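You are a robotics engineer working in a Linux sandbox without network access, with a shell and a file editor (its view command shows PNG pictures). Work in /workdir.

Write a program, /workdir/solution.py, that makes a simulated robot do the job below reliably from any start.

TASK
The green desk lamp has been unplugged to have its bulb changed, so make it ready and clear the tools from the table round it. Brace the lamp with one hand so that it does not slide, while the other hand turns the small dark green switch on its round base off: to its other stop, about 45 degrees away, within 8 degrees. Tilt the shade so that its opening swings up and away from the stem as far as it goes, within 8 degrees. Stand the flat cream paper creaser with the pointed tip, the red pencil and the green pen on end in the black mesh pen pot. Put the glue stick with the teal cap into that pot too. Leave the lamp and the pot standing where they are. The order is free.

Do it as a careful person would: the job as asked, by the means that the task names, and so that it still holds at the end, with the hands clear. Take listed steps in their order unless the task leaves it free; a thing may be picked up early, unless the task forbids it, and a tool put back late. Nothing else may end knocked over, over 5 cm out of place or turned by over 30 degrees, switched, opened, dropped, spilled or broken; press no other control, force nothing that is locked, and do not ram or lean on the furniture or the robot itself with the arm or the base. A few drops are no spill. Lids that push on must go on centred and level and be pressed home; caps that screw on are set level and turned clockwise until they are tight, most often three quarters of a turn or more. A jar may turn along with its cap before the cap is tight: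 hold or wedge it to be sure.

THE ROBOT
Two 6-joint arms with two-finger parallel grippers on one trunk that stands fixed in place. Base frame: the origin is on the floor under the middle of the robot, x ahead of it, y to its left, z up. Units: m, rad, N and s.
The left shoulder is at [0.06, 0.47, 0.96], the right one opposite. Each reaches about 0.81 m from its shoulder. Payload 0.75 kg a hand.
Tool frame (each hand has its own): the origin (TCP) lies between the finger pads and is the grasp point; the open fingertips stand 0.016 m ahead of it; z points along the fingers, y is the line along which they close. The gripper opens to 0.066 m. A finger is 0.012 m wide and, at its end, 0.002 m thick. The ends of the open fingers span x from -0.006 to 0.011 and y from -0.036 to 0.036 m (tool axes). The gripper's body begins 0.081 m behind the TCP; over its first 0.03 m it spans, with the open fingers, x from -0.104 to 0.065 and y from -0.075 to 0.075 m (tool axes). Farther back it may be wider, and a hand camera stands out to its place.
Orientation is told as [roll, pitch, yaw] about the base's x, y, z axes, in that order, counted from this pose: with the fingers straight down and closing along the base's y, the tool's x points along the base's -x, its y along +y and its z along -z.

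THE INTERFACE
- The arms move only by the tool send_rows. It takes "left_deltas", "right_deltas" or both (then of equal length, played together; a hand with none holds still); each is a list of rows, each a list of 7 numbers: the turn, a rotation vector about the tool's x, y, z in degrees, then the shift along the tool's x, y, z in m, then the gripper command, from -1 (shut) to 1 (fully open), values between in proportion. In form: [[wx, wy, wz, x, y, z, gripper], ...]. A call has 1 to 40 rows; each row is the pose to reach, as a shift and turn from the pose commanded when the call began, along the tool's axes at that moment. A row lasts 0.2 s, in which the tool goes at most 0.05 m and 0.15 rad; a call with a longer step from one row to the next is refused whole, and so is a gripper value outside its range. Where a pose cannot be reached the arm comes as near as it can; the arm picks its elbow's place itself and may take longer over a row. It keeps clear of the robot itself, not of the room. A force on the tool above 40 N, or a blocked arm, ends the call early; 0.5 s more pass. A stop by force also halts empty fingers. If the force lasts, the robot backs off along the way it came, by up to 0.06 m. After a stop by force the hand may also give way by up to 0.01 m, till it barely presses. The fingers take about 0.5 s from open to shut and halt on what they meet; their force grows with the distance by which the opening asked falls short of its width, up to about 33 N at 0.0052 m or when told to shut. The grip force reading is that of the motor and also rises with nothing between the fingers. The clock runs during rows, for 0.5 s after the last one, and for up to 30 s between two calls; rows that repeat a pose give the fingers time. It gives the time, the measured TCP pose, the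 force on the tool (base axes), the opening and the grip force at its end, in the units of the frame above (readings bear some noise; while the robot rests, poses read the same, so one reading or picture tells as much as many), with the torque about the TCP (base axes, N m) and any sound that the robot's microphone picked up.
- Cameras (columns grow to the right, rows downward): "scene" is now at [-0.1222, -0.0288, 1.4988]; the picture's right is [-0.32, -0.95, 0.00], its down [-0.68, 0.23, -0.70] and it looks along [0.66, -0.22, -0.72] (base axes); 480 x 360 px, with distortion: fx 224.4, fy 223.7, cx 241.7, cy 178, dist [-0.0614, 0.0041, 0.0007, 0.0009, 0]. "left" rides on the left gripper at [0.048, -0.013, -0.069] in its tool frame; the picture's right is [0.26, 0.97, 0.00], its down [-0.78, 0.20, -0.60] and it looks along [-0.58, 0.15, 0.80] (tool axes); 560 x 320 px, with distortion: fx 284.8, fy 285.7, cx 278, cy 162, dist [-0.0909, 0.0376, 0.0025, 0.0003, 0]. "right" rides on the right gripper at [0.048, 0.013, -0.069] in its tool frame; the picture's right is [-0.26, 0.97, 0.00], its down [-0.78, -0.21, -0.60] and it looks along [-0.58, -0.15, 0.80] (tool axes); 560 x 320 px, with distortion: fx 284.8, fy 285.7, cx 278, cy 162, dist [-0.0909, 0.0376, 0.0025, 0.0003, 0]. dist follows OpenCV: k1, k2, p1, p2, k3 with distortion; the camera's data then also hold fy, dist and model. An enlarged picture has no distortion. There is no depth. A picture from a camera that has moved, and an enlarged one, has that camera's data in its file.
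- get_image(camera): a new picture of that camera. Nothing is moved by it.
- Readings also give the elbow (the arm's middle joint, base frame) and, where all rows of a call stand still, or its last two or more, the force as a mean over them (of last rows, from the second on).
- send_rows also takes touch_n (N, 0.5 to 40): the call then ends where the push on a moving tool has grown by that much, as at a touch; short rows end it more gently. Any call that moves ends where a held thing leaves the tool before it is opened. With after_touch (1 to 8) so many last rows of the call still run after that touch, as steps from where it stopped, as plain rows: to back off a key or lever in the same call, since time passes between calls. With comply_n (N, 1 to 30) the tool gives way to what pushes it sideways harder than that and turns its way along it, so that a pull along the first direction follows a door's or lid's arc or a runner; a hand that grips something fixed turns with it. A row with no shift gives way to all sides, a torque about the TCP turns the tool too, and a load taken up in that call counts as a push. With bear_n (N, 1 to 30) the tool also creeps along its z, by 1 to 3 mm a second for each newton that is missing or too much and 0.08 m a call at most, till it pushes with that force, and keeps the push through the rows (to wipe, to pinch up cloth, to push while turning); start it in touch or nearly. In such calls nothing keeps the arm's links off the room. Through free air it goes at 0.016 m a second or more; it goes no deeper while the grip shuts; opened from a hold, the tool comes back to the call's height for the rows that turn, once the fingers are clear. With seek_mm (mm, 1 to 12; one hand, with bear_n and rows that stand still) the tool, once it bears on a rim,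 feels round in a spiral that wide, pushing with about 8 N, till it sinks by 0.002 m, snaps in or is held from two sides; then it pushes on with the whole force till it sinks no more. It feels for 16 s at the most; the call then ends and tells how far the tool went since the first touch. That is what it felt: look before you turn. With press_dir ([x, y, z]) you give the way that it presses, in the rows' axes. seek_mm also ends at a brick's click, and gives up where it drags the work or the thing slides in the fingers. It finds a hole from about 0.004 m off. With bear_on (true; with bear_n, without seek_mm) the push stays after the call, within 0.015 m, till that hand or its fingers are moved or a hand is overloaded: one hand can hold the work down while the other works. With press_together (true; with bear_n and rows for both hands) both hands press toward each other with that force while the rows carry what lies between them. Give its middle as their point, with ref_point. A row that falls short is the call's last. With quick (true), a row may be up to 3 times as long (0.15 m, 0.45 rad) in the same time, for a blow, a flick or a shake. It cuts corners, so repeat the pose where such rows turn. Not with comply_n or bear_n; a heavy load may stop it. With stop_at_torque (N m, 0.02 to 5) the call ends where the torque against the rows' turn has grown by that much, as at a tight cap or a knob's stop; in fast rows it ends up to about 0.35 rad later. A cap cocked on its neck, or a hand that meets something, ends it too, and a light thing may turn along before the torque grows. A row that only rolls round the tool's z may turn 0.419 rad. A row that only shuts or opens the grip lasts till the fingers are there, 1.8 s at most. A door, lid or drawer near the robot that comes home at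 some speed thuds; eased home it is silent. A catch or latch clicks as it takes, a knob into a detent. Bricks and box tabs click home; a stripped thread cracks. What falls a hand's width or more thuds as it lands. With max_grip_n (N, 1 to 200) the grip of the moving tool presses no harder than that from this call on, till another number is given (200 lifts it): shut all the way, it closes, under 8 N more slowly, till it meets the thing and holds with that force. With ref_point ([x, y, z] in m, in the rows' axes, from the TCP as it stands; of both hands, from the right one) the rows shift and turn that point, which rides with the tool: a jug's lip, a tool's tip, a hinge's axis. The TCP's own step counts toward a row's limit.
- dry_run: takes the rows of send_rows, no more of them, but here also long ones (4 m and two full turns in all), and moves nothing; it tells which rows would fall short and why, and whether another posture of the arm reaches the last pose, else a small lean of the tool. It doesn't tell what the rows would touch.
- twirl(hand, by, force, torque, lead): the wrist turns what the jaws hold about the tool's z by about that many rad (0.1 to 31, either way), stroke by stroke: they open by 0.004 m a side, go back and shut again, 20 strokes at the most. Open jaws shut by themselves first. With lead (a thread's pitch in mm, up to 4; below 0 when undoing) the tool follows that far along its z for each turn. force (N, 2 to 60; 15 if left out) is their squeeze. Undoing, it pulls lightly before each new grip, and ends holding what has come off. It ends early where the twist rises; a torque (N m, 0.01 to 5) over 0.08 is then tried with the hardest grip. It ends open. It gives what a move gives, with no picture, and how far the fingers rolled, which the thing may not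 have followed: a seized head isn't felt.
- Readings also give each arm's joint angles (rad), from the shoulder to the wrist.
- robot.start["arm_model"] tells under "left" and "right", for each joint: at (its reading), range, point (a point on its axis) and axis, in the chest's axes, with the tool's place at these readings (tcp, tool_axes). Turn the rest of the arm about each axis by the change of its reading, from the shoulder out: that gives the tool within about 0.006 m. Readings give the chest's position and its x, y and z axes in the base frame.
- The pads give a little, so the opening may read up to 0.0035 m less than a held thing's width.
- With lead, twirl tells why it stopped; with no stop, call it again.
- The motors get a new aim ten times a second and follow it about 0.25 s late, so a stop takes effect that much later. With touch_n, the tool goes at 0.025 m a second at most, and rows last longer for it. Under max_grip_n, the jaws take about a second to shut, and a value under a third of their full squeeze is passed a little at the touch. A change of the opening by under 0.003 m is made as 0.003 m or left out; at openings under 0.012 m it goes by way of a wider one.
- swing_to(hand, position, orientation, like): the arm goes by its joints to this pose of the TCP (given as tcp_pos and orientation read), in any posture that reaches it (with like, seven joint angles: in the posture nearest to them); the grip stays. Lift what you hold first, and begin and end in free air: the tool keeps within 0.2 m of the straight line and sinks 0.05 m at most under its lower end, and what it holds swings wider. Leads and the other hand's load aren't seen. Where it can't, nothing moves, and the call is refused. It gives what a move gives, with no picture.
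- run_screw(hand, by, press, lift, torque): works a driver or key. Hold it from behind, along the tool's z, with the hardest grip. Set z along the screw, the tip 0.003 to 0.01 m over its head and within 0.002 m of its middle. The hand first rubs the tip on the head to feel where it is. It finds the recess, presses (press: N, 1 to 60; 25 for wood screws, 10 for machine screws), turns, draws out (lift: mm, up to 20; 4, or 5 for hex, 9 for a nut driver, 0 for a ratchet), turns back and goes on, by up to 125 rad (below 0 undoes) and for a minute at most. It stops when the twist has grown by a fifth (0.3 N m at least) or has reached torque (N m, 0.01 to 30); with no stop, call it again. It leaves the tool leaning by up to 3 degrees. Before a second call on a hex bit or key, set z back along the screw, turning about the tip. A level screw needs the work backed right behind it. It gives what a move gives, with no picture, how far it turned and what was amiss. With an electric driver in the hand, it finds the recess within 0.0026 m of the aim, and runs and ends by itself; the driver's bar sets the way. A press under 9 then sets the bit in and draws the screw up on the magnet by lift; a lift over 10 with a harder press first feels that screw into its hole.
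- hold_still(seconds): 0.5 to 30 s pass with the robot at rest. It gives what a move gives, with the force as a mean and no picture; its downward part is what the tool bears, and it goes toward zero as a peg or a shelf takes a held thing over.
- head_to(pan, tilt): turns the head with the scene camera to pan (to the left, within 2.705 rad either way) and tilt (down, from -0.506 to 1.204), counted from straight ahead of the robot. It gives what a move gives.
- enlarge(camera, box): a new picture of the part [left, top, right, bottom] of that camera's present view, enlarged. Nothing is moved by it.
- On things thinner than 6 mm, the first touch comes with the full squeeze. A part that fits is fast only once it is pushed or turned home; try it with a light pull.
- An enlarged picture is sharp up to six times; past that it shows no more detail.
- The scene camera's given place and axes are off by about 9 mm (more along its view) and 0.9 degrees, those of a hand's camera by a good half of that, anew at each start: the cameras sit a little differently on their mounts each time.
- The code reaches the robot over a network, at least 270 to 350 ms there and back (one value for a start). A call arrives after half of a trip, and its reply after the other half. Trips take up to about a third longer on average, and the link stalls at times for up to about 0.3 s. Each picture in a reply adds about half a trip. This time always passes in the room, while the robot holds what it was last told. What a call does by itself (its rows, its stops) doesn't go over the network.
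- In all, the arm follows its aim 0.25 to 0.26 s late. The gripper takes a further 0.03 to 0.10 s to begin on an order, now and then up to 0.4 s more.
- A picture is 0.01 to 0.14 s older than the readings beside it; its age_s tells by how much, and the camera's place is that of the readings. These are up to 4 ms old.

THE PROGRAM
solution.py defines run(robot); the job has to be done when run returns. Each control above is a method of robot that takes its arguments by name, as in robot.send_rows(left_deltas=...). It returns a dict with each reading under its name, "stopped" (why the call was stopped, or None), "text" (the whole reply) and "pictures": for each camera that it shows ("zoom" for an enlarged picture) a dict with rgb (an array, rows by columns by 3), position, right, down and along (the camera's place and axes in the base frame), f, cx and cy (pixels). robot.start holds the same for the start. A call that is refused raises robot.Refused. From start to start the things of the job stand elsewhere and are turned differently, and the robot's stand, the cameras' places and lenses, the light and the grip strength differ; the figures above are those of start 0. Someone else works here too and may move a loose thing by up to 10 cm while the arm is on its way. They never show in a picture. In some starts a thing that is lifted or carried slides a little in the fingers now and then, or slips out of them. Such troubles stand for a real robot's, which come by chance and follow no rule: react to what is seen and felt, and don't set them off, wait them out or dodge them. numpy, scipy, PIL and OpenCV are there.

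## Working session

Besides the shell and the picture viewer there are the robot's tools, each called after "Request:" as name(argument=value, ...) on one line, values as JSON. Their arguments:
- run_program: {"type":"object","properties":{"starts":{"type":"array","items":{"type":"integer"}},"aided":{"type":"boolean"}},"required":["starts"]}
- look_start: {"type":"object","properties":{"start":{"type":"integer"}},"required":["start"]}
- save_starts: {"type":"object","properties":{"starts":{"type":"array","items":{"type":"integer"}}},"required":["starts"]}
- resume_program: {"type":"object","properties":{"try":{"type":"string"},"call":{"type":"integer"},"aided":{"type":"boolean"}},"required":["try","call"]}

Start 0 reads:
clock: 0.0
left_tcp_pos: [0.3005, 0.4704, 1.1581]
left_orientation: [0.0, 0.007, 0.0]
left_ft_force: [0.4, 0.1, 1.0]
left_torque: [-0.02, -0.02, -0.01]
left_opening: 0.066
left_grasp_force: 0.1
left_joint angles: [-0.002, -0.335, 0.0, 1.585, 0.0, 1.901, -0.003]
left_elbow: [0.017, 0.4698, 1.263]
right_tcp_pos: [0.3007, -0.4701, 1.1583]
right_orientation: [0.002, 0.007, -0.002]
right_ft_force: [-0.1, 0.1, 0.4]
right_torque: [-0.02, 0.0, -0.01]
right_opening: 0.066
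right_grasp_force: 0.0
right_joint angles: [0.0, -0.335, 0.0, 1.583, 0.002, 1.901, 0.0]
right_elbow: [0.0182, -0.47, 1.2629]
chest position: [0.0001, -0.0, 0.9601]
chest axes: [[1.0, 0.0, 0.0], [0.0, 1.0, 0.0], [0.0, 0.0, 1.0]]
head pan, tilt: [-0.328, 0.799]
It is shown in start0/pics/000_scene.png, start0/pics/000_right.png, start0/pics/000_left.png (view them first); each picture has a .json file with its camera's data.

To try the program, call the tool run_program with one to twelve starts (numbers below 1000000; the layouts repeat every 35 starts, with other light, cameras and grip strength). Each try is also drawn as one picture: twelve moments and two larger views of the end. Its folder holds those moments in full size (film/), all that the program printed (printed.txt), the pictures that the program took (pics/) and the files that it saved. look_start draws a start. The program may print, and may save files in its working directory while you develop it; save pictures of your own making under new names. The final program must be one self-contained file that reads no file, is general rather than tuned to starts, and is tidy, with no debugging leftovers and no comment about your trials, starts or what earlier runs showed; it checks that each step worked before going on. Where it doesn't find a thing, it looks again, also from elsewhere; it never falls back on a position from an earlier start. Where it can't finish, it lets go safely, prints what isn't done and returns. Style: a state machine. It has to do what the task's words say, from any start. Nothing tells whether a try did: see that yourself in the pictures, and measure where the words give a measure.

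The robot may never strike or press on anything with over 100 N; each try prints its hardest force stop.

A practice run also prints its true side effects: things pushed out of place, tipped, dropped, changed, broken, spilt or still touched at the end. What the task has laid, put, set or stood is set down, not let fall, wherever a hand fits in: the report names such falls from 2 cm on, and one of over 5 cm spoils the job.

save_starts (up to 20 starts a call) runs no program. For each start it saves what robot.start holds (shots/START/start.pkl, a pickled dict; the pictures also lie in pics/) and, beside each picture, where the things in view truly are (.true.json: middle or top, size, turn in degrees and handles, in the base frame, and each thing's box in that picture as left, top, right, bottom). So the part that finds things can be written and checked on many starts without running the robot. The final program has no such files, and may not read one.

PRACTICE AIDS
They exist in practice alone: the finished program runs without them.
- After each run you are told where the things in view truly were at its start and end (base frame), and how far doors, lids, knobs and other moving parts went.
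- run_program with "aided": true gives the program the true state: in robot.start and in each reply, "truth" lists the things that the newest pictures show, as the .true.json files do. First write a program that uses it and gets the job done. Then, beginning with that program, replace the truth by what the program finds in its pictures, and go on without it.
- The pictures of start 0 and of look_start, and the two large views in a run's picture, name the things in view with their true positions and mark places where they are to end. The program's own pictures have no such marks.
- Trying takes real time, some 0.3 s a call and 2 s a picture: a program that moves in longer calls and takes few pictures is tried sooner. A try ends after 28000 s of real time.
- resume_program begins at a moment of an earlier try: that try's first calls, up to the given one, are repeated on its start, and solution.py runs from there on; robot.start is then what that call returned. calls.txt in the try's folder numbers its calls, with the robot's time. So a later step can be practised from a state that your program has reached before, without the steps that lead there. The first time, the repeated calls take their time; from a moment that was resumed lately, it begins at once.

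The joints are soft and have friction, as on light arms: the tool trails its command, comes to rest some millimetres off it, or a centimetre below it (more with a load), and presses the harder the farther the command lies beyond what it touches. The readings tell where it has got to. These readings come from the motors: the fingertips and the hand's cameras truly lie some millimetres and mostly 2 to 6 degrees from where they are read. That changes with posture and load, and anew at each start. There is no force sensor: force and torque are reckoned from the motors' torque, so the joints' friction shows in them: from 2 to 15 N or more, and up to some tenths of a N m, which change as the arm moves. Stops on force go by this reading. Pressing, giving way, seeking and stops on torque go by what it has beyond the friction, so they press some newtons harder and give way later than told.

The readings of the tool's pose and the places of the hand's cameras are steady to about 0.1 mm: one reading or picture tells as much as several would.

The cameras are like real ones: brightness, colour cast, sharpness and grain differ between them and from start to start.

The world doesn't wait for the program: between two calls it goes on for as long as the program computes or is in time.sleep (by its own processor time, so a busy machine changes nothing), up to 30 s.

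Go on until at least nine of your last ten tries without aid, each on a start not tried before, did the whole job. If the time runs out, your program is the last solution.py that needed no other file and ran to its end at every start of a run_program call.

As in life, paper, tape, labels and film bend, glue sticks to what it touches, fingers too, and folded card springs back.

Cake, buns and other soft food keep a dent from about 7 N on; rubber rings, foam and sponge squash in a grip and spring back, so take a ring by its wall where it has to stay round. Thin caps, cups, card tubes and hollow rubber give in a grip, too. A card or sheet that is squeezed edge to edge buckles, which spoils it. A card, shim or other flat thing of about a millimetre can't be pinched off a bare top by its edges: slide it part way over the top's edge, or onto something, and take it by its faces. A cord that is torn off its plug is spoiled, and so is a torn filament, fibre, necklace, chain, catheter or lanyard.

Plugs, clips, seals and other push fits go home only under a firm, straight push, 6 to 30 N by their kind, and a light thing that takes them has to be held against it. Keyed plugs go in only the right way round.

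```bash
cd /workdir; ls -laR . | head -50; cat start0/pics/*.json; nproc; python3 -V; pip list 2>/dev/null | head -60
```

```text
.:
total 16
drwxr-xr-x  4 agent agent 4096 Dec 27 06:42 .
drwxr-xr-x 22 root  root  4096 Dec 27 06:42 ..
drwxr-xr-x  2 agent agent 4096 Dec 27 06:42 pics
drwxr-xr-x  3 agent agent 4096 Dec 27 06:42 start0

./pics:
total 8
drwxr-xr-x 2 agent agent 4096 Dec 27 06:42 .
drwxr-xr-x 4 agent agent 4096 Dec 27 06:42 ..

./start0:
total 12
drwxr-xr-x 3 agent agent 4096 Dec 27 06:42 .
drwxr-xr-x 4 agent agent 4096 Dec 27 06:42 ..
drwxr-xr-x 2 agent agent 4096 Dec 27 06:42 pics

./start0/pics:
total 752
drwxr-xr-x 2 agent agent   4096 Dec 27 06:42 .
drwxr-xr-x 3 agent agent   4096 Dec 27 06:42 ..
-rw-r--r-- 1 agent agent    276 Jan  1  1970 000_left.json
-rw-r--r-- 1 agent agent 300896 Jan  1  1970 000_left.png
-rw-r--r-- 1 agent agent    278 Jan  1  1970 000_right.json
-rw-r--r-- 1 agent agent 219013 Jan  1  1970 000_right.png
-rw-r--r-- 1 agent agent    276 Jan  1  1970 000_scene.json
-rw-r--r-- 1 agent agent 224235 Jan  1  1970 000_scene.png
{"position": [0.2531, 0.4583, 1.2272], "right": [-0.2546, 0.9671, 0.0024], "down": [0.7808, 0.2041, 0.5904], "along": [0.5704, 0.1522, -0.8071], "f": 284.8, "cx": 278.0, "cy": 162.0, "fy": 285.7, "dist": [-0.0909, 0.0376, 0.0025, 0.0003, 0], "model": "radial", "age_s": 0.037}{"position": [0.2529, -0.4571, 1.2278], "right": [0.2586, 0.966, -0.0003], "down": [0.7798, -0.2086, 0.5903], "along": [0.5702, -0.1529, -0.8072], "f": 284.8, "cx": 278.0, "cy": 162.0, "fy": 285.7, "dist": [-0.0909, 0.0376, 0.0025, 0.0003, 0], "model": "radial", "age_s": 0.051}{"position": [-0.1222, -0.0288, 1.4988], "right": [-0.3218, -0.9468, 0.0], "down": [-0.6788, 0.2307, -0.6971], "along": [0.66, -0.2243, -0.717], "f": 224.4, "cx": 241.7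, "cy": 178.0, "fy": 223.7, "dist": [-0.0614, 0.0041, 0.0007, 0.0009, 0], "model": "radial", "age_s": 0.047}2
Python 3.13.15
```

View /workdir/start0/pics/000_scene.png

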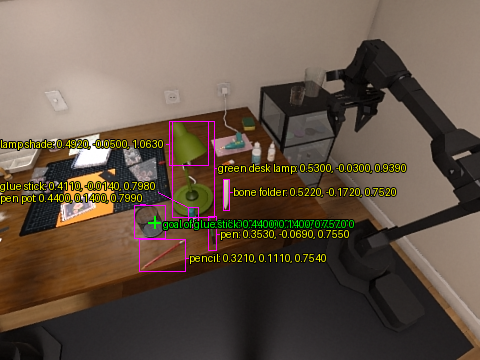

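View /workdir/start0/pics/000_right.png

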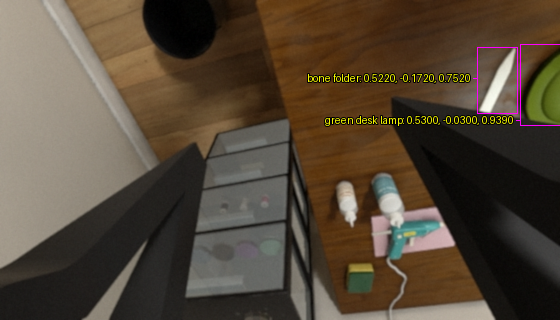

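View /workdir/start0/pics/000_left.png

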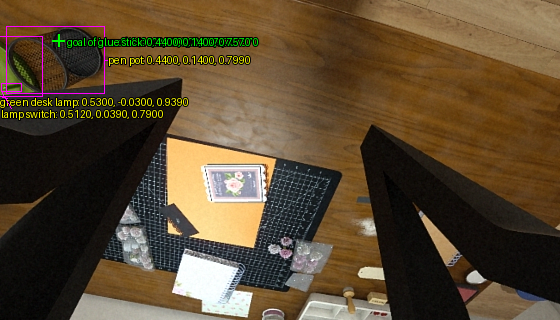

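Request:
save_starts(starts=[0,1,2,3,4,5,6,7,8,9,10,11,12,13,14,15,16,17,18,19])

```text
shots/0: start.pkl, pics/000_scene.true.json, pics/000_right.true.json, pics/000_left.true.json
shots/1: start.pkl, pics/000_scene.true.json, pics/000_right.true.json, pics/000_left.true.json
shots/2: start.pkl, pics/000_scene.true.json, pics/000_right.true.json, pics/000_left.true.json
shots/3: start.pkl, pics/000_scene.true.json, pics/000_right.true.json, pics/000_left.true.json
shots/4: start.pkl, pics/000_scene.true.json, pics/000_right.true.json, pics/000_left.true.json
shots/5: start.pkl, pics/000_scene.true.json, pics/000_right.true.json, pics/000_left.true.json
shots/6: start.pkl, pics/000_scene.true.json, pics/000_right.true.json, pics/000_left.true.json
shots/7: start.pkl, pics/000_scene.true.json, pics/000_right.true.json, pics/000_left.true.json
shots/8: start.pkl, pics/000_scene.true.json, pics/000_right.true.json, pics/000_left.true.json
shots/9: start.pkl, pics/000_scene.true.json, pics/000_right.true.json, pics/000_left.true.json
shots/10: start.pkl, pics/000_scene.true.json, pics/000_right.true.json, pics/000_left.true.json
shots/11: start.pkl, pics/000_scene.true.json, pics/000_right.true.json, pics/000_left.true.json
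shots/12: start.pkl, pics/000_scene.true.json, pics/000_right.true.json, pics/000_left.true.json
shots/13: start.pkl, pics/000_scene.true.json, pics/000_right.true.json, pics/000_left.true.json
shots/14: start.pkl, pics/000_scene.true.json, pics/000_right.true.json, pics/000_left.true.json
shots/15: start.pkl, pics/000_scene.true.json, pics/000_right.true.json, pics/000_left.true.json
shots/16: start.pkl, pics/000_scene.true.json, pics/000_right.true.json, pics/000_left.true.json
shots/17: start.pkl, pics/000_scene.true.json, pics/000_right.true.json, pics/000_left.true.json
shots/18: start.pkl, pics/000_scene.true.json, pics/000_right.true.json, pics/000_left.true.json
shots/19: start.pkl, pics/000_scene.true.json, pics/000_right.true.json, pics/000_left.true.json
```

```bash
cd /workdir; python3 -c "
import numpy, scipy, cv2, PIL
print(numpy.__version__, scipy.__version__, cv2.__version__, PIL.__version__)
"; python3 -c "import matplotlib; print(matplotlib.__version__)"; python3 -c "import sklearn"; python3 -c "import torch"; python3 -c "import skimage"; free -g; which gcc g++
```

```text
2.3.5 1.16.1 4.12.0 12.3.0
               total        used        free      shared  buff/cache   available
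Mem:               3           0           3           0           0           3
Swap:              0           0           0Traceback (most recent call last):
  File "<string>", line 1, in <module>
    import matplotlib; print(matplotlib.__version__)
    ^^^^^^^^^^^^^^^^^
ModuleNotFoundError: No module named 'matplotlib'
Traceback (most recent call last):
  File "<string>", line 1, in <module>
    import sklearn
ModuleNotFoundError: No module named 'sklearn'
Traceback (most recent call last):
  File "<string>", line 1, in <module>
    import torch
ModuleNotFoundError: No module named 'torch'
Traceback (most recent call last):
  File "<string>", line 1, in <module>
    import skimage
ModuleNotFoundError: No module named 'skimage'
which: no gcc in (/usr/local/sbin:/usr/local/bin:/usr/sbin:/usr/bin:/sbin:/bin)
which: no g++ in (/usr/local/sbin:/usr/local/bin:/usr/sbin:/usr/bin:/sbin:/bin)
```

Request:
save_starts(starts=[20,21,22,23,24,25,26,27,28,29,30,31,32,33,34,35,36,37,38,39])

```text
shots/20: start.pkl, pics/000_scene.true.json, pics/000_right.true.json, pics/000_left.true.json
shots/21: start.pkl, pics/000_scene.true.json, pics/000_right.true.json, pics/000_left.true.json
shots/22: start.pkl, pics/000_scene.true.json, pics/000_right.true.json, pics/000_left.true.json
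shots/23: start.pkl, pics/000_scene.true.json, pics/000_right.true.json, pics/000_left.true.json
shots/24: start.pkl, pics/000_scene.true.json, pics/000_right.true.json, pics/000_left.true.json
shots/25: start.pkl, pics/000_scene.true.json, pics/000_right.true.json, pics/000_left.true.json
shots/26: start.pkl, pics/000_scene.true.json, pics/000_right.true.json, pics/000_left.true.json
shots/27: start.pkl, pics/000_scene.true.json, pics/000_right.true.json, pics/000_left.true.json
shots/28: start.pkl, pics/000_scene.true.json, pics/000_right.true.json, pics/000_left.true.json
shots/29: start.pkl, pics/000_scene.true.json, pics/000_right.true.json, pics/000_left.true.json
shots/30: start.pkl, pics/000_scene.true.json, pics/000_right.true.json, pics/000_left.true.json
shots/31: start.pkl, pics/000_scene.true.json, pics/000_right.true.json, pics/000_left.true.json
shots/32: start.pkl, pics/000_scene.true.json, pics/000_right.true.json, pics/000_left.true.json
shots/33: start.pkl, pics/000_scene.true.json, pics/000_right.true.json, pics/000_left.true.json
shots/34: start.pkl, pics/000_scene.true.json, pics/000_right.true.json, pics/000_left.true.json
shots/35: start.pkl, pics/000_scene.true.json, pics/000_right.true.json, pics/000_left.true.json
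shots/36: start.pkl, pics/000_scene.true.json, pics/000_right.true.json, pics/000_left.true.json
shots/37: start.pkl, pics/000_scene.true.json, pics/000_right.true.json, pics/000_left.true.json
shots/38: start.pkl, pics/000_scene.true.json, pics/000_right.true.json, pics/000_left.true.json
shots/39: start.pkl, pics/000_scene.true.json, pics/000_right.true.json, pics/000_left.true.json
```

```bash
cd /workdir; ls -R shots/0; cat shots/0/pics/*.true.json; python3 -c "
import pickle, numpy as np
d=pickle.load(open('shots/0/start.pkl','rb'))
def show(d,i=0):
    for k,v in d.items():
        if isinstance(v,dict): print(' '*i,k); show(v,i+2)
        elif isinstance(v,np.ndarray) and v.size>20: print(' '*i,k,v.shape,v.dtype)
        else: print(' '*i,k,repr(v))
show(d)
"
```

```text
shots/0:
pics
start.pkl

shots/0/pics:
000_left.json
000_left.png
000_left.true.json
000_right.json
000_right.png
000_right.true.json
000_scene.json
000_scene.png
000_scene.true.json
{"time_s": 0.0, "things": [{"name": "green desk lamp", "centre": [0.53, -0.03, 0.939], "size": [0.171, 0.171, 0.379], "yaw": -90.0, "tilt": 0, "foot_top_z": [0.75, 1.129], "box": [-8, 36, 42, 96]}, {"name": "lamp switch", "centre": [0.512, 0.039, 0.79], "moves": "turns", "axis": [0.57, 0.82, -0.01], "pivot": [0.516, 0.036, 0.774], "now": 45.0, "shut_open": [0.0, 45.0], "box": [1, 83, 21, 91]}, {"name": "lamp shade", "centre": [0.492, -0.05, 1.063], "moves": "turns", "axis": [0.0, -1.0, 0.02], "pivot": [0.53, -0.03, 1.125], "now": 0.1, "shut_open": [-35.0, 20.0]}, {"name": "bone folder", "centre": [0.522, -0.172, 0.752], "size": [0.17, 0.022, 0.005], "yaw": 163.0, "tilt": 0, "foot_top_z": [0.75, 0.755]}, {"name": "pen pot", "centre": [0.44, 0.14, 0.799], "size": [0.08, 0.08, 0.098], "yaw": 108.0, "tilt": 0, "foot_top_z":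 [0.75, 0.848], "box": [6, 26, 104, 93]}, {"name": "pencil", "centre": [0.321, 0.111, 0.754], "size": [0.172, 0.008, 0.008], "yaw": 112.0, "tilt": 0, "foot_top_z": [0.75, 0.758]}, {"name": "pen", "centre": [0.353, -0.069, 0.755], "size": [0.142, 0.012, 0.01], "yaw": 175.0, "tilt": 0, "foot_top_z": [0.75, 0.76]}, {"name": "glue stick", "centre": [0.411, -0.014, 0.798], "size": [0.025, 0.024, 0.097], "yaw": 170.0, "tilt": 0, "foot_top_z": [0.75, 0.847]}]}{"time_s": 0.0, "things": [{"name": "green desk lamp", "centre": [0.53, -0.03, 0.939], "size": [0.171, 0.171, 0.379], "yaw": -90.0, "tilt": 0, "foot_top_z": [0.75, 1.129], "box": [520, 44, 565, 125]}, {"name": "lamp switch", "centre": [0.512, 0.039, 0.79], "moves": "turns", "axis": [0.57, 0.82, -0.01], "pivot": [0.516, 0.036, 0.774], "now": 45.0, "shut_open": [0.0, 45.0]}, {"name": "lamp shade", "centre": [0.492, -0.05, 1.063], "moves": "turns", "axis": [0.0, -1.0, 0.02], "pivot": [0.53, -0.03, 1.125], "now": 0.1, "shut_open": [-35.0, 20.0]}, {"name": "bone folder", "centre": [0.522, -0.172, 0.752], "size": [0.17, 0.022, 0.005], "yaw": 163.0, "tilt": 0, "foot_top_z": [0.75, 0.755], "box": [477, 47, 517, 113]}, {"name": "pen pot", "centre": [0.44, 0.14, 0.799], "size": [0.08, 0.08, 0.098], "yaw": 108.0, "tilt": 0, "foot_top_z": [0.75, 0.848]}, {"name": "pencil", "centre": [0.321, 0.111, 0.754], "size": [0.172, 0.008, 0.008], "yaw": 112.0, "tilt": 0, "foot_top_z": [0.75, 0.758]}, {"name": "pen", "centre": [0.353, -0.069, 0.755], "size": [0.142, 0.012, 0.01], "yaw": 175.0, "tilt": 0, "foot_top_z": [0.75, 0.76]}, {"name": "glue stick", "centre": [0.411, -0.014, 0.798], "size": [0.025, 0.024, 0.097], "yaw": 170.0, "tilt": 0, "foot_top_z": [0.75, 0.847]}]}{"time_s": 0.0, "things": [{"name": "green desk lamp", "centre": [0.53, -0.03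, 0.939], "size": [0.171, 0.171, 0.379], "yaw": -90.0, "tilt": 0, "foot_top_z": [0.75, 1.129], "box": [172, 121, 214, 217]}, {"name": "lamp switch", "centre": [0.512, 0.039, 0.79], "moves": "turns", "axis": [0.57, 0.82, -0.01], "pivot": [0.516, 0.036, 0.774], "now": 45.0, "shut_open": [0.0, 45.0]}, {"name": "lamp shade", "centre": [0.492, -0.05, 1.063], "moves": "turns", "axis": [0.0, -1.0, 0.02], "pivot": [0.53, -0.03, 1.125], "now": 0.1, "shut_open": [-35.0, 20.0], "box": [169, 121, 208, 165]}, {"name": "bone folder", "centre": [0.522, -0.172, 0.752], "size": [0.17, 0.022, 0.005], "yaw": 163.0, "tilt": 0, "foot_top_z": [0.75, 0.755], "box": [223, 179, 229, 210]}, {"name": "pen pot", "centre": [0.44, 0.14, 0.799], "size": [0.08, 0.08, 0.098], "yaw": 108.0, "tilt": 0, "foot_top_z": [0.75, 0.848], "box": [134, 205, 165, 238]}, {"name": "pencil", "centre": [0.321, 0.111, 0.754], "size": [0.172, 0.008, 0.008], "yaw": 112.0, "tilt": 0, "foot_top_z": [0.75, 0.758], "box": [139, 239, 185, 271]}, {"name": "pen", "centre": [0.353, -0.069, 0.755], "size": [0.142, 0.012, 0.01], "yaw": 175.0, "tilt": 0, "foot_top_z": [0.75, 0.76], "box": [208, 216, 216, 250]}, {"name": "glue stick", "centre": [0.411, -0.014, 0.798], "size": [0.025, 0.024, 0.097], "yaw": 170.0, "tilt": 0, "foot_top_z": [0.75, 0.847], "box": [188, 207, 198, 227]}]} stopped None
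 text 'clock: 0.0\nleft_tcp_pos: [0.3005, 0.4704, 1.1581]\nleft_orientation: [0.0, 0.007, 0.0]\nleft_ft_force: [0.4, 0.1, 1.0]\nleft_torque: [-0.02, -0.02, -0.01]\nleft_opening: 0.066\nleft_grasp_force: 0.1\nleft_joint angles: [-0.002, -0.335, 0.0, 1.585, 0.0, 1.901, -0.003]\nleft_elbow: [0.017, 0.4698, 1.263]\nright_tcp_pos: [0.3007, -0.4701, 1.1583]\nright_orientation: [0.002, 0.007, -0.002]\nright_ft_force: [-0.1, 0.1, 0.4]\nright_torque: [-0.02, 0.0, -0.01]\nright_opening: 0.066\nright_grasp_force: 0.0\nright_joint angles: [0.0, -0.335, 0.0, 1.583, 0.002, 1.901, 0.0]\nright_elbow: [0.0182, -0.47, 1.2629]\nchest position: [0.0001, -0.0, 0.9601]\nchest axes: [[1.0, 0.0, 0.0], [0.0, 1.0, 0.0], [0.0, 0.0, 1.0]]\nhead pan, tilt: [-0.328, 0.799]'
 clock 0.0
 left_tcp_pos [0.3005, 0.4704, 1.1581]
 left_orientation [0.0, 0.007, 0.0]
 left_ft_force [0.4, 0.1, 1.0]
 left_torque [-0.02, -0.02, -0.01]
 left_opening 0.066
 left_grasp_force 0.1
 left_joint angles [-0.002, -0.335, 0.0, 1.585, 0.0, 1.901, -0.003]
 left_elbow [0.017, 0.4698, 1.263]
 right_tcp_pos [0.3007, -0.4701, 1.1583]
 right_orientation [0.002, 0.007, -0.002]
 right_ft_force [-0.1, 0.1, 0.4]
 right_torque [-0.02, 0.0, -0.01]
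 right_opening 0.066
 right_grasp_force 0.0
 right_joint angles [0.0, -0.335, 0.0, 1.583, 0.002, 1.901, 0.0]
 right_elbow [0.0182, -0.47, 1.2629]
 chest position [0.0001, -0.0, 0.9601]
 chest axes [[1.0, 0.0, 0.0], [0.0, 1.0, 0.0], [0.0, 0.0, 1.0]]
 head pan, tilt [-0.328, 0.799]
 pictures
   scene
     position array([-0.1222, -0.0288,  1.4988])
     right array([-0.3218, -0.9468,  0.    ])
     down array([-0.6788,  0.2307, -0.6971])
     along array([ 0.66  , -0.2243, -0.717 ])
     f 224.4
     cx 241.7
     cy 178.0
     fy 223.7
     dist array([-0.0614,  0.0041,  0.0007,  0.0009,  0.    ])
     model 'radial'
     age_s 0.047
     rgb (360, 480, 3) uint8
   right
     position array([ 0.2529, -0.4571,  1.2278])
     right array([ 2.586e-01,  9.660e-01, -3.000e-04])
     down array([ 0.7798, -0.2086,  0.5903])
     along array([ 0.5702, -0.1529, -0.8072])
     f 284.8
     cx 278.0
     cy 162.0
     fy 285.7
     dist array([-0.0909,  0.0376,  0.0025,  0.0003,  0.    ])
     model 'radial'
     age_s 0.051
     rgb (320, 560, 3) uint8
   left
     position array([0.2531, 0.4583, 1.2272])
     right array([-0.2546,  0.9671,  0.0024])
     down array([0.7808, 0.2041, 0.5904])
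     along array([ 0.5704,  0.1522, -0.8071])
     f 284.8
     cx 278.0
     cy 162.0
     fy 285.7
     dist array([-0.0909,  0.0376,  0.0025,  0.0003,  0.    ])
     model 'radial'
     age_s 0.037
     rgb (320, 560, 3) uint8
 arm_model
   left
     at [-0.00192, -0.33545, 0.0, 1.58441, -0.00017, 1.90101, -0.00349]
     range [[-3.05433, 3.05433], [-1.81514, 1.22173], [0.0, 0.0], [0.03491, 3.10669], [-3.05433, 3.05433], [-1.8326, 2.19911], [-3.05433, 3.05433]]
     point [[0.06, 0.47, -0.048], [0.06, 0.47, 0.0], [0.06, 0.47, 0.0], [0.0175, 0.4699, 0.3029], [0.2072, 0.4703, 0.3661], [0.3021, 0.4704, 0.3978], [0.3012, 0.4705, 0.293]]
     axis [[0.0, 0.0, -1.0], [-0.0019, 1.0, 0.0], [0.0, 0.0, 0.0], [-0.0019, 1.0, 0.0], [-0.9487, -0.0018, -0.3162], [-0.0019, 1.0, 0.0002], [0.0085, -0.0001, 1.0]]
     slides [False, False, False, False, False, False, False]
     tcp [0.3005, 0.4705, 0.198]
     tool_axes [[-1.0, 0.0007, 0.0077], [0.0007, 1.0, 0.0001], [-0.0077, 0.0001, -1.0]]
   right
     at [-0.00087, -0.33528, 0.0, 1.58371, 0.0014, 1.90119, 0.00087]
     range [[-3.05433, 3.05433], [-1.81514, 1.22173], [0.0, 0.0], [0.03491, 3.10669], [-3.05433, 3.05433], [-1.8326, 2.19911], [-3.05433, 3.05433]]
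     point [[0.06, -0.47, -0.0481], [0.06, -0.47, 0.0], [0.06, -0.47, 0.0], [0.0176, -0.47, 0.3029], [0.2072, -0.4701, 0.3663], [0.3021, -0.4702, 0.3979], [0.3013, -0.4701, 0.2932]]
     axis [[0.0, 0.0, 1.0], [0.0009, 1.0, 0.0], [0.0, 0.0, 0.0], [0.0009, 1.0, 0.0], [0.9485, -0.0008, 0.3168], [0.0004, 1.0, 0.0013], [-0.008, 0.0013, -1.0]]
     slides [False, False, False, False, False, False, False]
     tcp [0.3006, -0.47, 0.1982]
     tool_axes [[-1.0, 0.002, 0.0073], [0.0021, 1.0, 0.0013], [-0.0073, 0.0013, -1.0]]
```

```bash
cd /workdir; python3 -c "
import json,pickle
for s in range(40):
    T={}
    for c in ['scene','left','right']:
        for t in json.load(open(f'shots/{s}/pics/000_{c}.true.json'))['things']: T[t['name']]=t
    d=pickle.load(open(f'shots/{s}/start.pkl','rb'))
    print('---',s,d['head pan, tilt'],d['pictures']['scene']['position'],d['pictures']['scene']['f'],d['left_tcp_pos'],d['right_tcp_pos'],d['chest position'])
    for n,t in T.items():
        print('   ',n,{k:v for k,v in t.items() if k not in('name','box','moves','tilt')})
" > /tmp/all.txt; head -130 /tmp/all.txt
```

```text
--- 0 [-0.328, 0.799] [-0.1222 -0.0288  1.4988] 224.4 [0.3005, 0.4704, 1.1581] [0.3007, -0.4701, 1.1583] [0.0001, -0.0, 0.9601]
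    green desk lamp {'centre': [0.53, -0.03, 0.939], 'size': [0.171, 0.171, 0.379], 'yaw': -90.0, 'foot_top_z': [0.75, 1.129]}
    lamp switch {'centre': [0.512, 0.039, 0.79], 'axis': [0.57, 0.82, -0.01], 'pivot': [0.516, 0.036, 0.774], 'now': 45.0, 'shut_open': [0.0, 45.0]}
    lamp shade {'centre': [0.492, -0.05, 1.063], 'axis': [0.0, -1.0, 0.02], 'pivot': [0.53, -0.03, 1.125], 'now': 0.1, 'shut_open': [-35.0, 20.0]}
    bone folder {'centre': [0.522, -0.172, 0.752], 'size': [0.17, 0.022, 0.005], 'yaw': 163.0, 'foot_top_z': [0.75, 0.755]}
    pen pot {'centre': [0.44, 0.14, 0.799], 'size': [0.08, 0.08, 0.098], 'yaw': 108.0, 'foot_top_z': [0.75, 0.848]}
    pencil {'centre': [0.321, 0.111, 0.754], 'size': [0.172, 0.008, 0.008], 'yaw': 112.0, 'foot_top_z': [0.75, 0.758]}
    pen {'centre': [0.353, -0.069, 0.755], 'size': [0.142, 0.012, 0.01], 'yaw': 175.0, 'foot_top_z': [0.75, 0.76]}
    glue stick {'centre': [0.411, -0.014, 0.798], 'size': [0.025, 0.024, 0.097], 'yaw': 170.0, 'foot_top_z': [0.75, 0.847]}
--- 1 [0.028, 0.806] [-0.1179  0.0025  1.4981] 278.9 [0.3005, 0.4703, 1.1578] [0.3007, -0.4704, 1.1584] [-0.0001, 0.0, 0.9598]
    green desk lamp {'centre': [0.469, -0.044, 0.939], 'size': [0.171, 0.171, 0.379], 'yaw': -171.0, 'foot_top_z': [0.75, 1.129]}
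    lamp switch {'centre': [0.535, -0.015, 0.79], 'axis': [0.9, -0.43, -0.01], 'pivot': [0.532, -0.02, 0.774], 'now': 45.0, 'shut_open': [0.0, 45.0]}
    lamp shade {'centre': [0.443, -0.01, 1.063], 'axis': [-0.99, -0.16, 0.02], 'pivot': [0.469, -0.044, 1.125], 'now': 0.0, 'shut_open': [-35.0, 20.0]}
    bone folder {'centre': [0.458, -0.267, 0.752], 'size': [0.17, 0.022, 0.005], 'yaw': -76.0, 'foot_top_z': [0.75, 0.755]}
    pen pot {'centre': [0.372, 0.276, 0.799], 'size': [0.08, 0.08, 0.098], 'yaw': 96.0, 'foot_top_z': [0.75, 0.848]}
    pencil {'centre': [0.329, 0.158, 0.754], 'size': [0.172, 0.008, 0.008], 'yaw': 17.0, 'foot_top_z': [0.75, 0.758]}
    pen {'centre': [0.358, 0.092, 0.755], 'size': [0.142, 0.012, 0.01], 'yaw': -172.0, 'foot_top_z': [0.75, 0.76]}
    glue stick {'centre': [0.332, -0.014, 0.798], 'size': [0.025, 0.024, 0.097], 'yaw': 167.0, 'foot_top_z': [0.75, 0.847]}
--- 2 [0.161, 0.77] [-0.117   0.0146  1.5015] 236.6 [0.3003, 0.47, 1.158] [0.3002, -0.4694, 1.1585] [0.0002, -0.0, 0.96]
    green desk lamp {'centre': [0.58, -0.03, 0.939], 'size': [0.171, 0.171, 0.379], 'yaw': -90.0, 'foot_top_z': [0.75, 1.129]}
    lamp shade {'centre': [0.542, -0.05, 1.063], 'axis': [0.0, -1.0, 0.02], 'pivot': [0.58, -0.03, 1.125], 'now': 0.1, 'shut_open': [-35.0, 20.0]}
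    bone folder {'centre': [0.519, -0.294, 0.752], 'size': [0.17, 0.022, 0.005], 'yaw': -157.0, 'foot_top_z': [0.75, 0.755]}
    pen pot {'centre': [0.508, 0.257, 0.799], 'size': [0.08, 0.08, 0.098], 'yaw': 99.0, 'foot_top_z': [0.75, 0.848]}
    pencil {'centre': [0.405, 0.169, 0.754], 'size': [0.172, 0.008, 0.008], 'yaw': 120.0, 'foot_top_z': [0.75, 0.758]}
    pen {'centre': [0.349, -0.038, 0.755], 'size': [0.142, 0.012, 0.01], 'yaw': -72.0, 'foot_top_z': [0.75, 0.76]}
    glue stick {'centre': [0.468, -0.079, 0.798], 'size': [0.025, 0.024, 0.097], 'yaw': 4.0, 'foot_top_z': [0.75, 0.847]}
--- 3 [0.038, 0.764] [-0.1156  0.0035  1.5019] 270.0 [0.3007, 0.4699, 1.1959] [0.2568, -0.1346, 1.2015] [-0.0, -0.0, 0.9599]
    green desk lamp {'centre': [0.506, -0.047, 0.939], 'size': [0.171, 0.171, 0.379], 'yaw': -2.0, 'foot_top_z': [0.75, 1.129]}
    lamp switch {'centre': [0.436, -0.062, 0.79], 'axis': [-0.8, 0.6, -0.01], 'pivot': [0.439, -0.058, 0.774], 'now': 45.0, 'shut_open': [0.0, 45.0]}
    lamp shade {'centre': [0.524, -0.086, 1.063], 'axis': [1.0, -0.04, 0.02], 'pivot': [0.506, -0.047, 1.125], 'now': 0.0, 'shut_open': [-35.0, 20.0]}
    bone folder {'centre': [0.485, -0.286, 0.752], 'size': [0.17, 0.022, 0.005], 'yaw': -107.0, 'foot_top_z': [0.75, 0.755]}
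    pen pot {'centre': [0.496, 0.248, 0.799], 'size': [0.08, 0.08, 0.098], 'yaw': 10.0, 'foot_top_z': [0.75, 0.848]}
    pencil {'centre': [0.299, 0.256, 0.754], 'size': [0.172, 0.008, 0.008], 'yaw': 87.0, 'foot_top_z': [0.75, 0.758]}
    pen {'centre': [0.383, 0.096, 0.755], 'size': [0.142, 0.012, 0.01], 'yaw': -28.0, 'foot_top_z': [0.75, 0.76]}
    glue stick {'centre': [0.337, -0.059, 0.798], 'size': [0.025, 0.024, 0.097], 'yaw': -98.0, 'foot_top_z': [0.75, 0.847]}
--- 4 [-0.12, 0.815] [-0.119  -0.0106  1.4974] 215.2 [0.3006, 0.4702, 1.1578] [0.3005, -0.4699, 1.1581] [-0.0, -0.0001, 0.96]
    green desk lamp {'centre': [0.547, -0.035, 0.941], 'size': [0.171, 0.171, 0.379], 'yaw': 135.0, 'foot_top_z': [0.75, 1.132]}
    lamp shade {'centre': [0.559, 0.005, 1.062], 'axis': [-0.71, 0.7, 0.01], 'pivot': [0.549, -0.033, 1.127], 'now': 2.5, 'shut_open': [-35.0, 20.0]}
    bone folder {'centre': [0.536, -0.206, 0.752], 'size': [0.17, 0.022, 0.005], 'yaw': 169.0, 'foot_top_z': [0.75, 0.755]}
    pen pot {'centre': [0.446, 0.203, 0.799], 'size': [0.08, 0.08, 0.098], 'yaw': -104.0, 'foot_top_z': [0.75, 0.848]}
    pencil {'centre': [0.379, 0.286, 0.754], 'size': [0.172, 0.008, 0.008], 'yaw': -89.0, 'foot_top_z': [0.75, 0.758]}
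    pen {'centre': [0.299, -0.056, 0.755], 'size': [0.142, 0.012, 0.01], 'yaw': -103.0, 'foot_top_z': [0.75, 0.76]}
    glue stick {'centre': [0.382, -0.158, 0.798], 'size': [0.025, 0.024, 0.097], 'yaw': -94.0, 'foot_top_z': [0.75, 0.847]}
--- 5 [-0.075, 0.738] [-0.1144 -0.0069  1.5044] 255.8 [0.3004, 0.4706, 1.1586] [0.3006, -0.4697, 1.1579] [-0.0, -0.0, 0.96]
    green desk lamp {'centre': [0.59, -0.047, 0.939], 'size': [0.171, 0.171, 0.379], 'yaw': -5.0, 'foot_top_z': [0.75, 1.129]}
    lamp switch {'centre': [0.52, -0.058, 0.79], 'axis': [-0.76, 0.64, -0.01], 'pivot': [0.523, -0.054, 0.774], 'now': 45.0, 'shut_open': [0.0, 45.0]}
    lamp shade {'centre': [0.606, -0.086, 1.063], 'axis': [1.0, -0.09, 0.02], 'pivot': [0.59, -0.047, 1.125], 'now': 0.0, 'shut_open': [-35.0, 20.0]}
    bone folder {'centre': [0.462, -0.276, 0.752], 'size': [0.17, 0.022, 0.005], 'yaw': 91.0, 'foot_top_z': [0.75, 0.755]}
    pen pot {'centre': [0.517, 0.349, 0.799], 'size': [0.08, 0.08, 0.098], 'yaw': 12.0, 'foot_top_z': [0.75, 0.848]}
    pencil {'centre': [0.381, 0.317, 0.754], 'size': [0.172, 0.008, 0.008], 'yaw': -68.0, 'foot_top_z': [0.75, 0.758]}
    pen {'centre': [0.362, 0.074, 0.755], 'size': [0.142, 0.012, 0.01], 'yaw': 110.0, 'foot_top_z': [0.75, 0.76]}
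    glue stick {'centre': [0.461, -0.102, 0.798], 'size': [0.025, 0.024, 0.097], 'yaw': 0.0, 'foot_top_z': [0.75, 0.847]}
--- 6 [0.129, 0.834] [-0.1202  0.0113  1.4956] 241.7 [0.3005, 0.4706, 1.1581] [0.3005, -0.4699, 1.1582] [-0.0001, 0.0, 0.9599]
    green desk lamp {'centre': [0.544, -0.055, 0.939], 'size': [0.171, 0.171, 0.379], 'yaw': 163.0, 'foot_top_z': [0.75, 1.129]}
    lamp switch {'centre': [0.615, -0.058, 0.79], 'axis': [0.62, -0.78, -0.01], 'pivot': [0.611, -0.061, 0.774], 'now': 45.0, 'shut_open': [0.0, 45.0]}
    lamp shade {'centre': [0.536, -0.013, 1.063], 'axis': [-0.96, 0.29, 0.02], 'pivot': [0.544, -0.055, 1.125], 'now': 0.1, 'shut_open': [-35.0, 20.0]}
    bone folder {'centre': [0.452, -0.321, 0.752], 'size': [0.17, 0.022, 0.005], 'yaw': 95.0, 'foot_top_z': [0.75, 0.755]}
    pen pot {'centre': [0.49, 0.275, 0.799], 'size': [0.08, 0.08, 0.098], 'yaw': 45.0, 'foot_top_z': [0.75, 0.848]}
    pencil {'centre': [0.323, 0.246, 0.754], 'size': [0.172, 0.008, 0.008], 'yaw': 90.0, 'foot_top_z': [0.75, 0.758]}
    pen {'centre': [0.341, 0.051, 0.755], 'size': [0.142, 0.012, 0.01], 'yaw': 27.0, 'foot_top_z': [0.75, 0.76]}
    glue stick {'centre': [0.306, -0.21, 0.798], 'size': [0.025, 0.024, 0.097], 'yaw': 50.0, 'foot_top_z': [0.75, 0.847]}
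--- 7 [-0.154, 0.761] [-0.1165 -0.0141  1.5022] 221.5 [0.3005, 0.4697, 1.158] [0.3003, -0.47, 1.158] [-0.0002, -0.0, 0.96]
    green desk lamp {'centre': [0.58, 0.02, 0.939], 'size': [0.171, 0.171, 0.379], 'yaw': -90.0, 'foot_top_z': [0.75, 1.129]}
    lamp shade {'centre': [0.542, 0.0, 1.063], 'axis': [0.0, -1.0, 0.02], 'pivot': [0.58, 0.02, 1.125], 'now': 0.1, 'shut_open': [-35.0, 20.0]}
    bone folder {'centre': [0.557, -0.263, 0.752], 'size': [0.17, 0.022, 0.005], 'yaw': 83.0, 'foot_top_z': [0.75, 0.755]}
    pen pot {'centre': [0.557, 0.177, 0.799], 'size': [0.08, 0.08, 0.098], 'yaw': -169.0, 'foot_top_z': [0.75, 0.848]}
    pencil {'centre': [0.429, 0.303, 0.754], 'size': [0.172, 0.008, 0.008], 'yaw': 144.0, 'foot_top_z': [0.75, 0.758]}
    pen {'centre': [0.403, 0.076, 0.755], 'size': [0.142, 0.012, 0.01], 'yaw': 109.0, 'foot_top_z': [0.75, 0.76]}
    glue stick {'centre': [0.465, -0.064, 0.798], 'size': [0.025, 0.024, 0.097], 'yaw': -109.0, 'foot_top_z': [0.75, 0.847]}
--- 8 [0.124, 0.672] [-0.1117  0.0118  1.5105] 244.8 [0.2574, 0.1346, 1.2017] [0.3009, -0.4705, 1.1581] [0.0, -0.0002, 0.9601]
    green desk lamp {'centre': [0.531, 0.005, 0.939], 'size': [0.171, 0.171, 0.379], 'yaw': -176.0, 'foot_top_z': [0.75, 1.129]}
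    lamp switch {'centre': [0.599, 0.028, 0.79], 'axis': [0.86, -0.51, -0.01], 'pivot': [0.596, 0.024, 0.774], 'now': 45.0, 'shut_open': [0.0, 45.0]}
    lamp shade {'centre': [0.508, 0.041, 1.063], 'axis': [-1.0, -0.08, 0.02], 'pivot': [0.531, 0.005, 1.125], 'now': 0.1, 'shut_open': [-35.0, 20.0]}
    bone folder {'centre': [0.447, -0.242, 0.752], 'size': [0.17, 0.022, 0.005], 'yaw': -151.0, 'foot_top_z': [0.75, 0.755]}
    pen pot {'centre': [0.456, 0.353, 0.799], 'size': [0.08, 0.08, 0.098], 'yaw': 145.0, 'foot_top_z': [0.75, 0.848]}
    pencil {'centre': [0.34, 0.15, 0.754], 'size': [0.172, 0.008, 0.008], 'yaw': -124.0, 'foot_top_z': [0.75, 0.758]}
    pen {'centre': [0.329, -0.025, 0.755], 'size': [0.142, 0.012, 0.01], 'yaw': -94.0, 'foot_top_z': [0.75, 0.76]}
    glue stick {'centre': [0.409, -0.06, 0.798], 'size': [0.025, 0.024, 0.097], 'yaw': -109.0, 'foot_top_z': [0.75, 0.847]}
--- 9 [-0.119, 0.826] [-0.1196 -0.0105  1.4964] 224.5 [0.3006, 0.47, 1.1583] [0.2526, -0.1425, 1.2028] [0.0, -0.0002, 0.9601]
    green desk lamp {'centre': [0.53, -0.03, 0.939], 'size': [0.171, 0.171, 0.379], 'yaw': -90.0, 'foot_top_z': [0.75, 1.129]}
    lamp shade {'centre': [0.492, -0.05, 1.063], 'axis': [0.0, -1.0, 0.02], 'pivot': [0.53, -0.03, 1.125], 'now': 0.1, 'shut_open': [-35.0, 20.0]}
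    bone folder {'centre': [0.463, -0.255, 0.752], 'size': [0.17, 0.022, 0.005], 'yaw': -133.0, 'foot_top_z': [0.75, 0.755]}
    pen pot {'centre': [0.478, 0.254, 0.799], 'size': [0.08, 0.08, 0.098], 'yaw': 21.0, 'foot_top_z': [0.75, 0.848]}
    pencil {'centre': [0.335, 0.082, 0.754], 'size': [0.172, 0.008, 0.008], 'yaw': -117.0, 'foot_top_z': [0.75, 0.758]}
    pen {'centre': [0.327, -0.051, 0.755], 'size': [0.142, 0.012, 0.01], 'yaw': 32.0, 'foot_top_z': [0.75, 0.76]}
    glue stick {'centre': [0.438, -0.155, 0.798], 'size': [0.025, 0.024, 0.097], 'yaw': 20.0, 'foot_top_z': [0.75, 0.847]}
--- 10 [0.07, 0.775] [-0.1163  0.0064  1.5009] 216.3 [0.3002, 0.4701, 1.1582] [0.251, -0.1455, 1.2033] [0.0, 0.0, 0.96]
    green desk lamp {'centre': [0.519, -0.068, 0.939], 'size': [0.171, 0.171, 0.379], 'yaw': -147.0, 'foot_top_z': [0.75, 1.129]}
    lamp shade {'centre': [0.482, -0.047, 1.063], 'axis': [-0.84, -0.55, 0.02], 'pivot': [0.519, -0.068, 1.125], 'now': 0.1, 'shut_open': [-35.0, 20.0]}
    bone folder {'centre': [0.485, -0.297, 0.752], 'size': [0.17, 0.022, 0.005], 'yaw': 115.0, 'foot_top_z': [0.75, 0.755]}
    pen pot {'centre': [0.433, 0.238, 0.799], 'size': [0.08, 0.08, 0.098], 'yaw': -80.0, 'foot_top_z': [0.75, 0.848]}
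    pencil {'centre': [0.378, 0.149, 0.754], 'size': [0.172, 0.008, 0.008], 'yaw': -170.0, 'foot_top_z': [0.75, 0.758]}
    pen {'centre': [0.351, 0.006, 0.755], 'size': [0.142, 0.012, 0.01], 'yaw': 103.0, 'foot_top_z': [0.75, 0.76]}
    glue stick {'centre': [0.399, -0.253, 0.798], 'size': [0.025, 0.024, 0.097], 'yaw': -19.0, 'foot_top_z': [0.75, 0.847]}
--- 11 [0.229, 0.824] [-0.1211  0.0201  1.4966] 269.0 [0.3004, 0.47, 1.1581] [0.3008, -0.4697, 1.1582] [0.0, -0.0, 0.9599]
    green desk lamp {'centre': [0.463, -0.016, 0.939], 'size': [0.171, 0.171, 0.379], 'yaw': 175.0, 'foot_top_z': [0.75, 1.129]}
    lamp shade {'centre': [0.447, 0.023, 1.063], 'axis': [-1.0, 0.1, 0.02], 'pivot': [0.463, -0.016, 1.125], 'now': 0.1, 'shut_open': [-35.0, 20.0]}
    bone folder {'centre': [0.373, -0.237, 0.752], 'size': [0.17, 0.022, 0.005], 'yaw': 31.0, 'foot_top_z': [0.75, 0.755]}
    pen pot {'centre': [0.412, 0.349, 0.799], 'size': [0.08, 0.08, 0.098], 'yaw': -161.0, 'foot_top_z': [0.75, 0.848]}
    pencil {'centre': [0.341, 0.234, 0.754], 'size': [0.172, 0.008, 0.008], 'yaw': 179.0, 'foot_top_z': [0.75, 0.758]}
    pen {'centre': [0.264, 0.135, 0.755], 'size': [0.142, 0.012, 0.01], 'yaw': 112.0, 'foot_top_z': [0.75, 0.76]}
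    glue stick {'centre': [0.25, -0.076, 0.798], 'size': [0.025, 0.024, 0.097], 'yaw': 72.0, 'foot_top_z': [0.75, 0.847]}
--- 12 [-0.035, 0.672] [-0.111  -0.0034  1.5106] 238.3 [0.3002, 0.4703, 1.1582] [0.2571, -0.1345, 1.2017] [0.0001, 0.0002, 0.96]
    green desk lamp {'centre': [0.519, -0.074, 0.939], 'size': [0.171, 0.171, 0.379], 'yaw': 21.0, 'foot_top_z': [0.75, 1.129]}
    lamp switch {'centre': [0.461, -0.115, 0.79], 'axis': [-0.97, 0.24, -0.01], 'pivot': [0.462, -0.11, 0.774], 'now': 45.0, 'shut_open': [0.0, 45.0]}
    lamp shade {'centre': [0.551, -0.102, 1.063], 'axis': [0.94, 0.35, 0.02], 'pivot': [0.519, -0.074, 1.125], 'now': 0.1, 'shut_open': [-35.0, 20.0]}
    bone folder {'centre': [0.408, -0.268, 0.752], 'size': [0.17, 0.022, 0.005], 'yaw': -167.0, 'foot_top_z': [0.75, 0.755]}
    pen pot {'centre': [0.458, 0.282, 0.799], 'size': [0.08, 0.08, 0.098], 'yaw': -4.0, 'foot_top_z': [0.75, 0.848]}
    pencil {'centre': [0.342, 0.288, 0.754], 'size': [0.172, 0.008, 0.008], 'yaw': 65.0, 'foot_top_z': [0.75, 0.758]}
    pen {'centre': [0.308, -0.135, 0.755], 'size': [0.142, 0.012, 0.01], 'yaw': 95.0, 'foot_top_z': [0.75, 0.76]}
    glue stick {'centre': [0.374, -0.114, 0.798], 'size': [0.025, 0.024, 0.097], 'yaw': 35.0, 'foot_top_z': [0.75, 0.847]}
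--- 13 [-0.017, 0.819] [-0.1186 -0.0016  1.497 ] 267.3 [0.3004, 0.4696, 1.1578] [0.3005, -0.4701, 1.1585] [-0.0, 0.0, 0.96]
    green desk lamp {'centre': [0.48, 0.02, 0.939], 'size': [0.171, 0.171, 0.379], 'yaw': -90.0, 'foot_top_z': [0.75, 1.129]}
    lamp shade {'centre': [0.442, 0.0, 1.063], 'axis': [0.0, -1.0, 0.02], 'pivot': [0.48, 0.02, 1.125], 'now': 0.1, 'shut_open': [-35.0, 20.0]}
    bone folder {'centre': [0.403, -0.203, 0.752], 'size': [0.17, 0.022, 0.005], 'yaw': -108.0, 'foot_top_z': [0.75, 0.755]}
    pen pot {'centre': [0.362, 0.314, 0.799], 'size': [0.08, 0.08, 0.098], 'yaw': 88.0, 'foot_top_z': [0.75, 0.848]}
    pencil {'centre': [0.382, 0.198, 0.754], 'size': [0.172, 0.008, 0.008], 'yaw': 0.0, 'foot_top_z': [0.75, 0.758]}
    pen {'centre': [0.301, 0.02, 0.755], 'size': [0.142, 0.012, 0.01], 'yaw': 147.0, 'foot_top_z': [0.75, 0.76]}
    glue stick {'centre': [0.314, -0.113, 0.798], 'size': [0.025, 0.024, 0.097], 'yaw': -148.0, 'foot_top_z': [0.75, 0.847]}
--- 14 [0.009, 0.805] [-1.1770e-01  8.0000e-04  1.4983e+00] 262.9 [0.3006, 0.47, 1.158] [0.2545, -0.1396, 1.202] [0.0002, 0.0001, 0.9601]
    green desk lamp {'centre': [0.464, -0.076, 0.939], 'size': [0.171, 0.171, 0.379], 'yaw': 6.0, 'foot_top_z': [0.75, 1.129]}
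    lamp switch {'centre': [0.397, -0.101, 0.79], 'axis': [-0.87, 0.49, -0.01], 'pivot': [0.4, -0.096, 0.774], 'now': 45.0, 'shut_open': [0.0, 45.0]}
    lamp shade {'centre': [0.488, -0.112, 1.063], 'axis': [0.99, 0.1, 0.02], 'pivot': [0.464, -0.076, 1.125], 'now': 0.1, 'shut_open': [-35.0, 20.0]}
    bone folder {'centre': [0.49, -0.281, 0.752], 'size': [0.17, 0.022, 0.005], 'yaw': 103.0, 'foot_top_z': [0.75, 0.755]}
    pen pot {'centre': [0.286, 0.188, 0.799], 'size': [0.08, 0.08, 0.098], 'yaw': -155.0, 'foot_top_z': [0.75, 0.848]}
    pencil {'centre': [0.294, 0.338, 0.754], 'size': [0.172, 0.008, 0.008], 'yaw': -46.0, 'foot_top_z': [0.75, 0.758]}
    pen {'centre': [0.295, -0.031, 0.755], 'size': [0.142, 0.012, 0.01], 'yaw': -64.0, 'foot_top_z': [0.75, 0.76]}
    glue stick {'centre': [0.325, -0.273, 0.798], 'size': [0.025, 0.024, 0.097], 'yaw': -144.0, 'foot_top_z': [0.75, 0.847]}
--- 15 [0.127, 0.785] [-0.1174  0.0115  1.5   ] 250.6 [0.3018, 0.1868, 1.2026] [0.3002, -0.4702, 1.1584] [-0.0002, 0.0, 0.9601]
    green desk lamp {'centre': [0.412, -0.003, 0.941], 'size': [0.171, 0.171, 0.379], 'yaw': 105.0, 'foot_top_z': [0.75, 1.132]}
```

```bash
cd /workdir; mkdir -p v; python3 -c "
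import cv2,numpy as np
for k in range(0,36,12):
    ims=[]
    for s in range(k,k+12):
        im=cv2.imread(f'shots/{s}/pics/000_scene.png'); cv2.putText(im,str(s),(5,20),0,0.7,(0,0,255),2); ims.append(im)
    cv2.imwrite(f'v/m{k}.png',np.vstack([np.hstack(ims[i:i+4]) for i in range(0,12,4)]))
"
```

```text
(no output)
```

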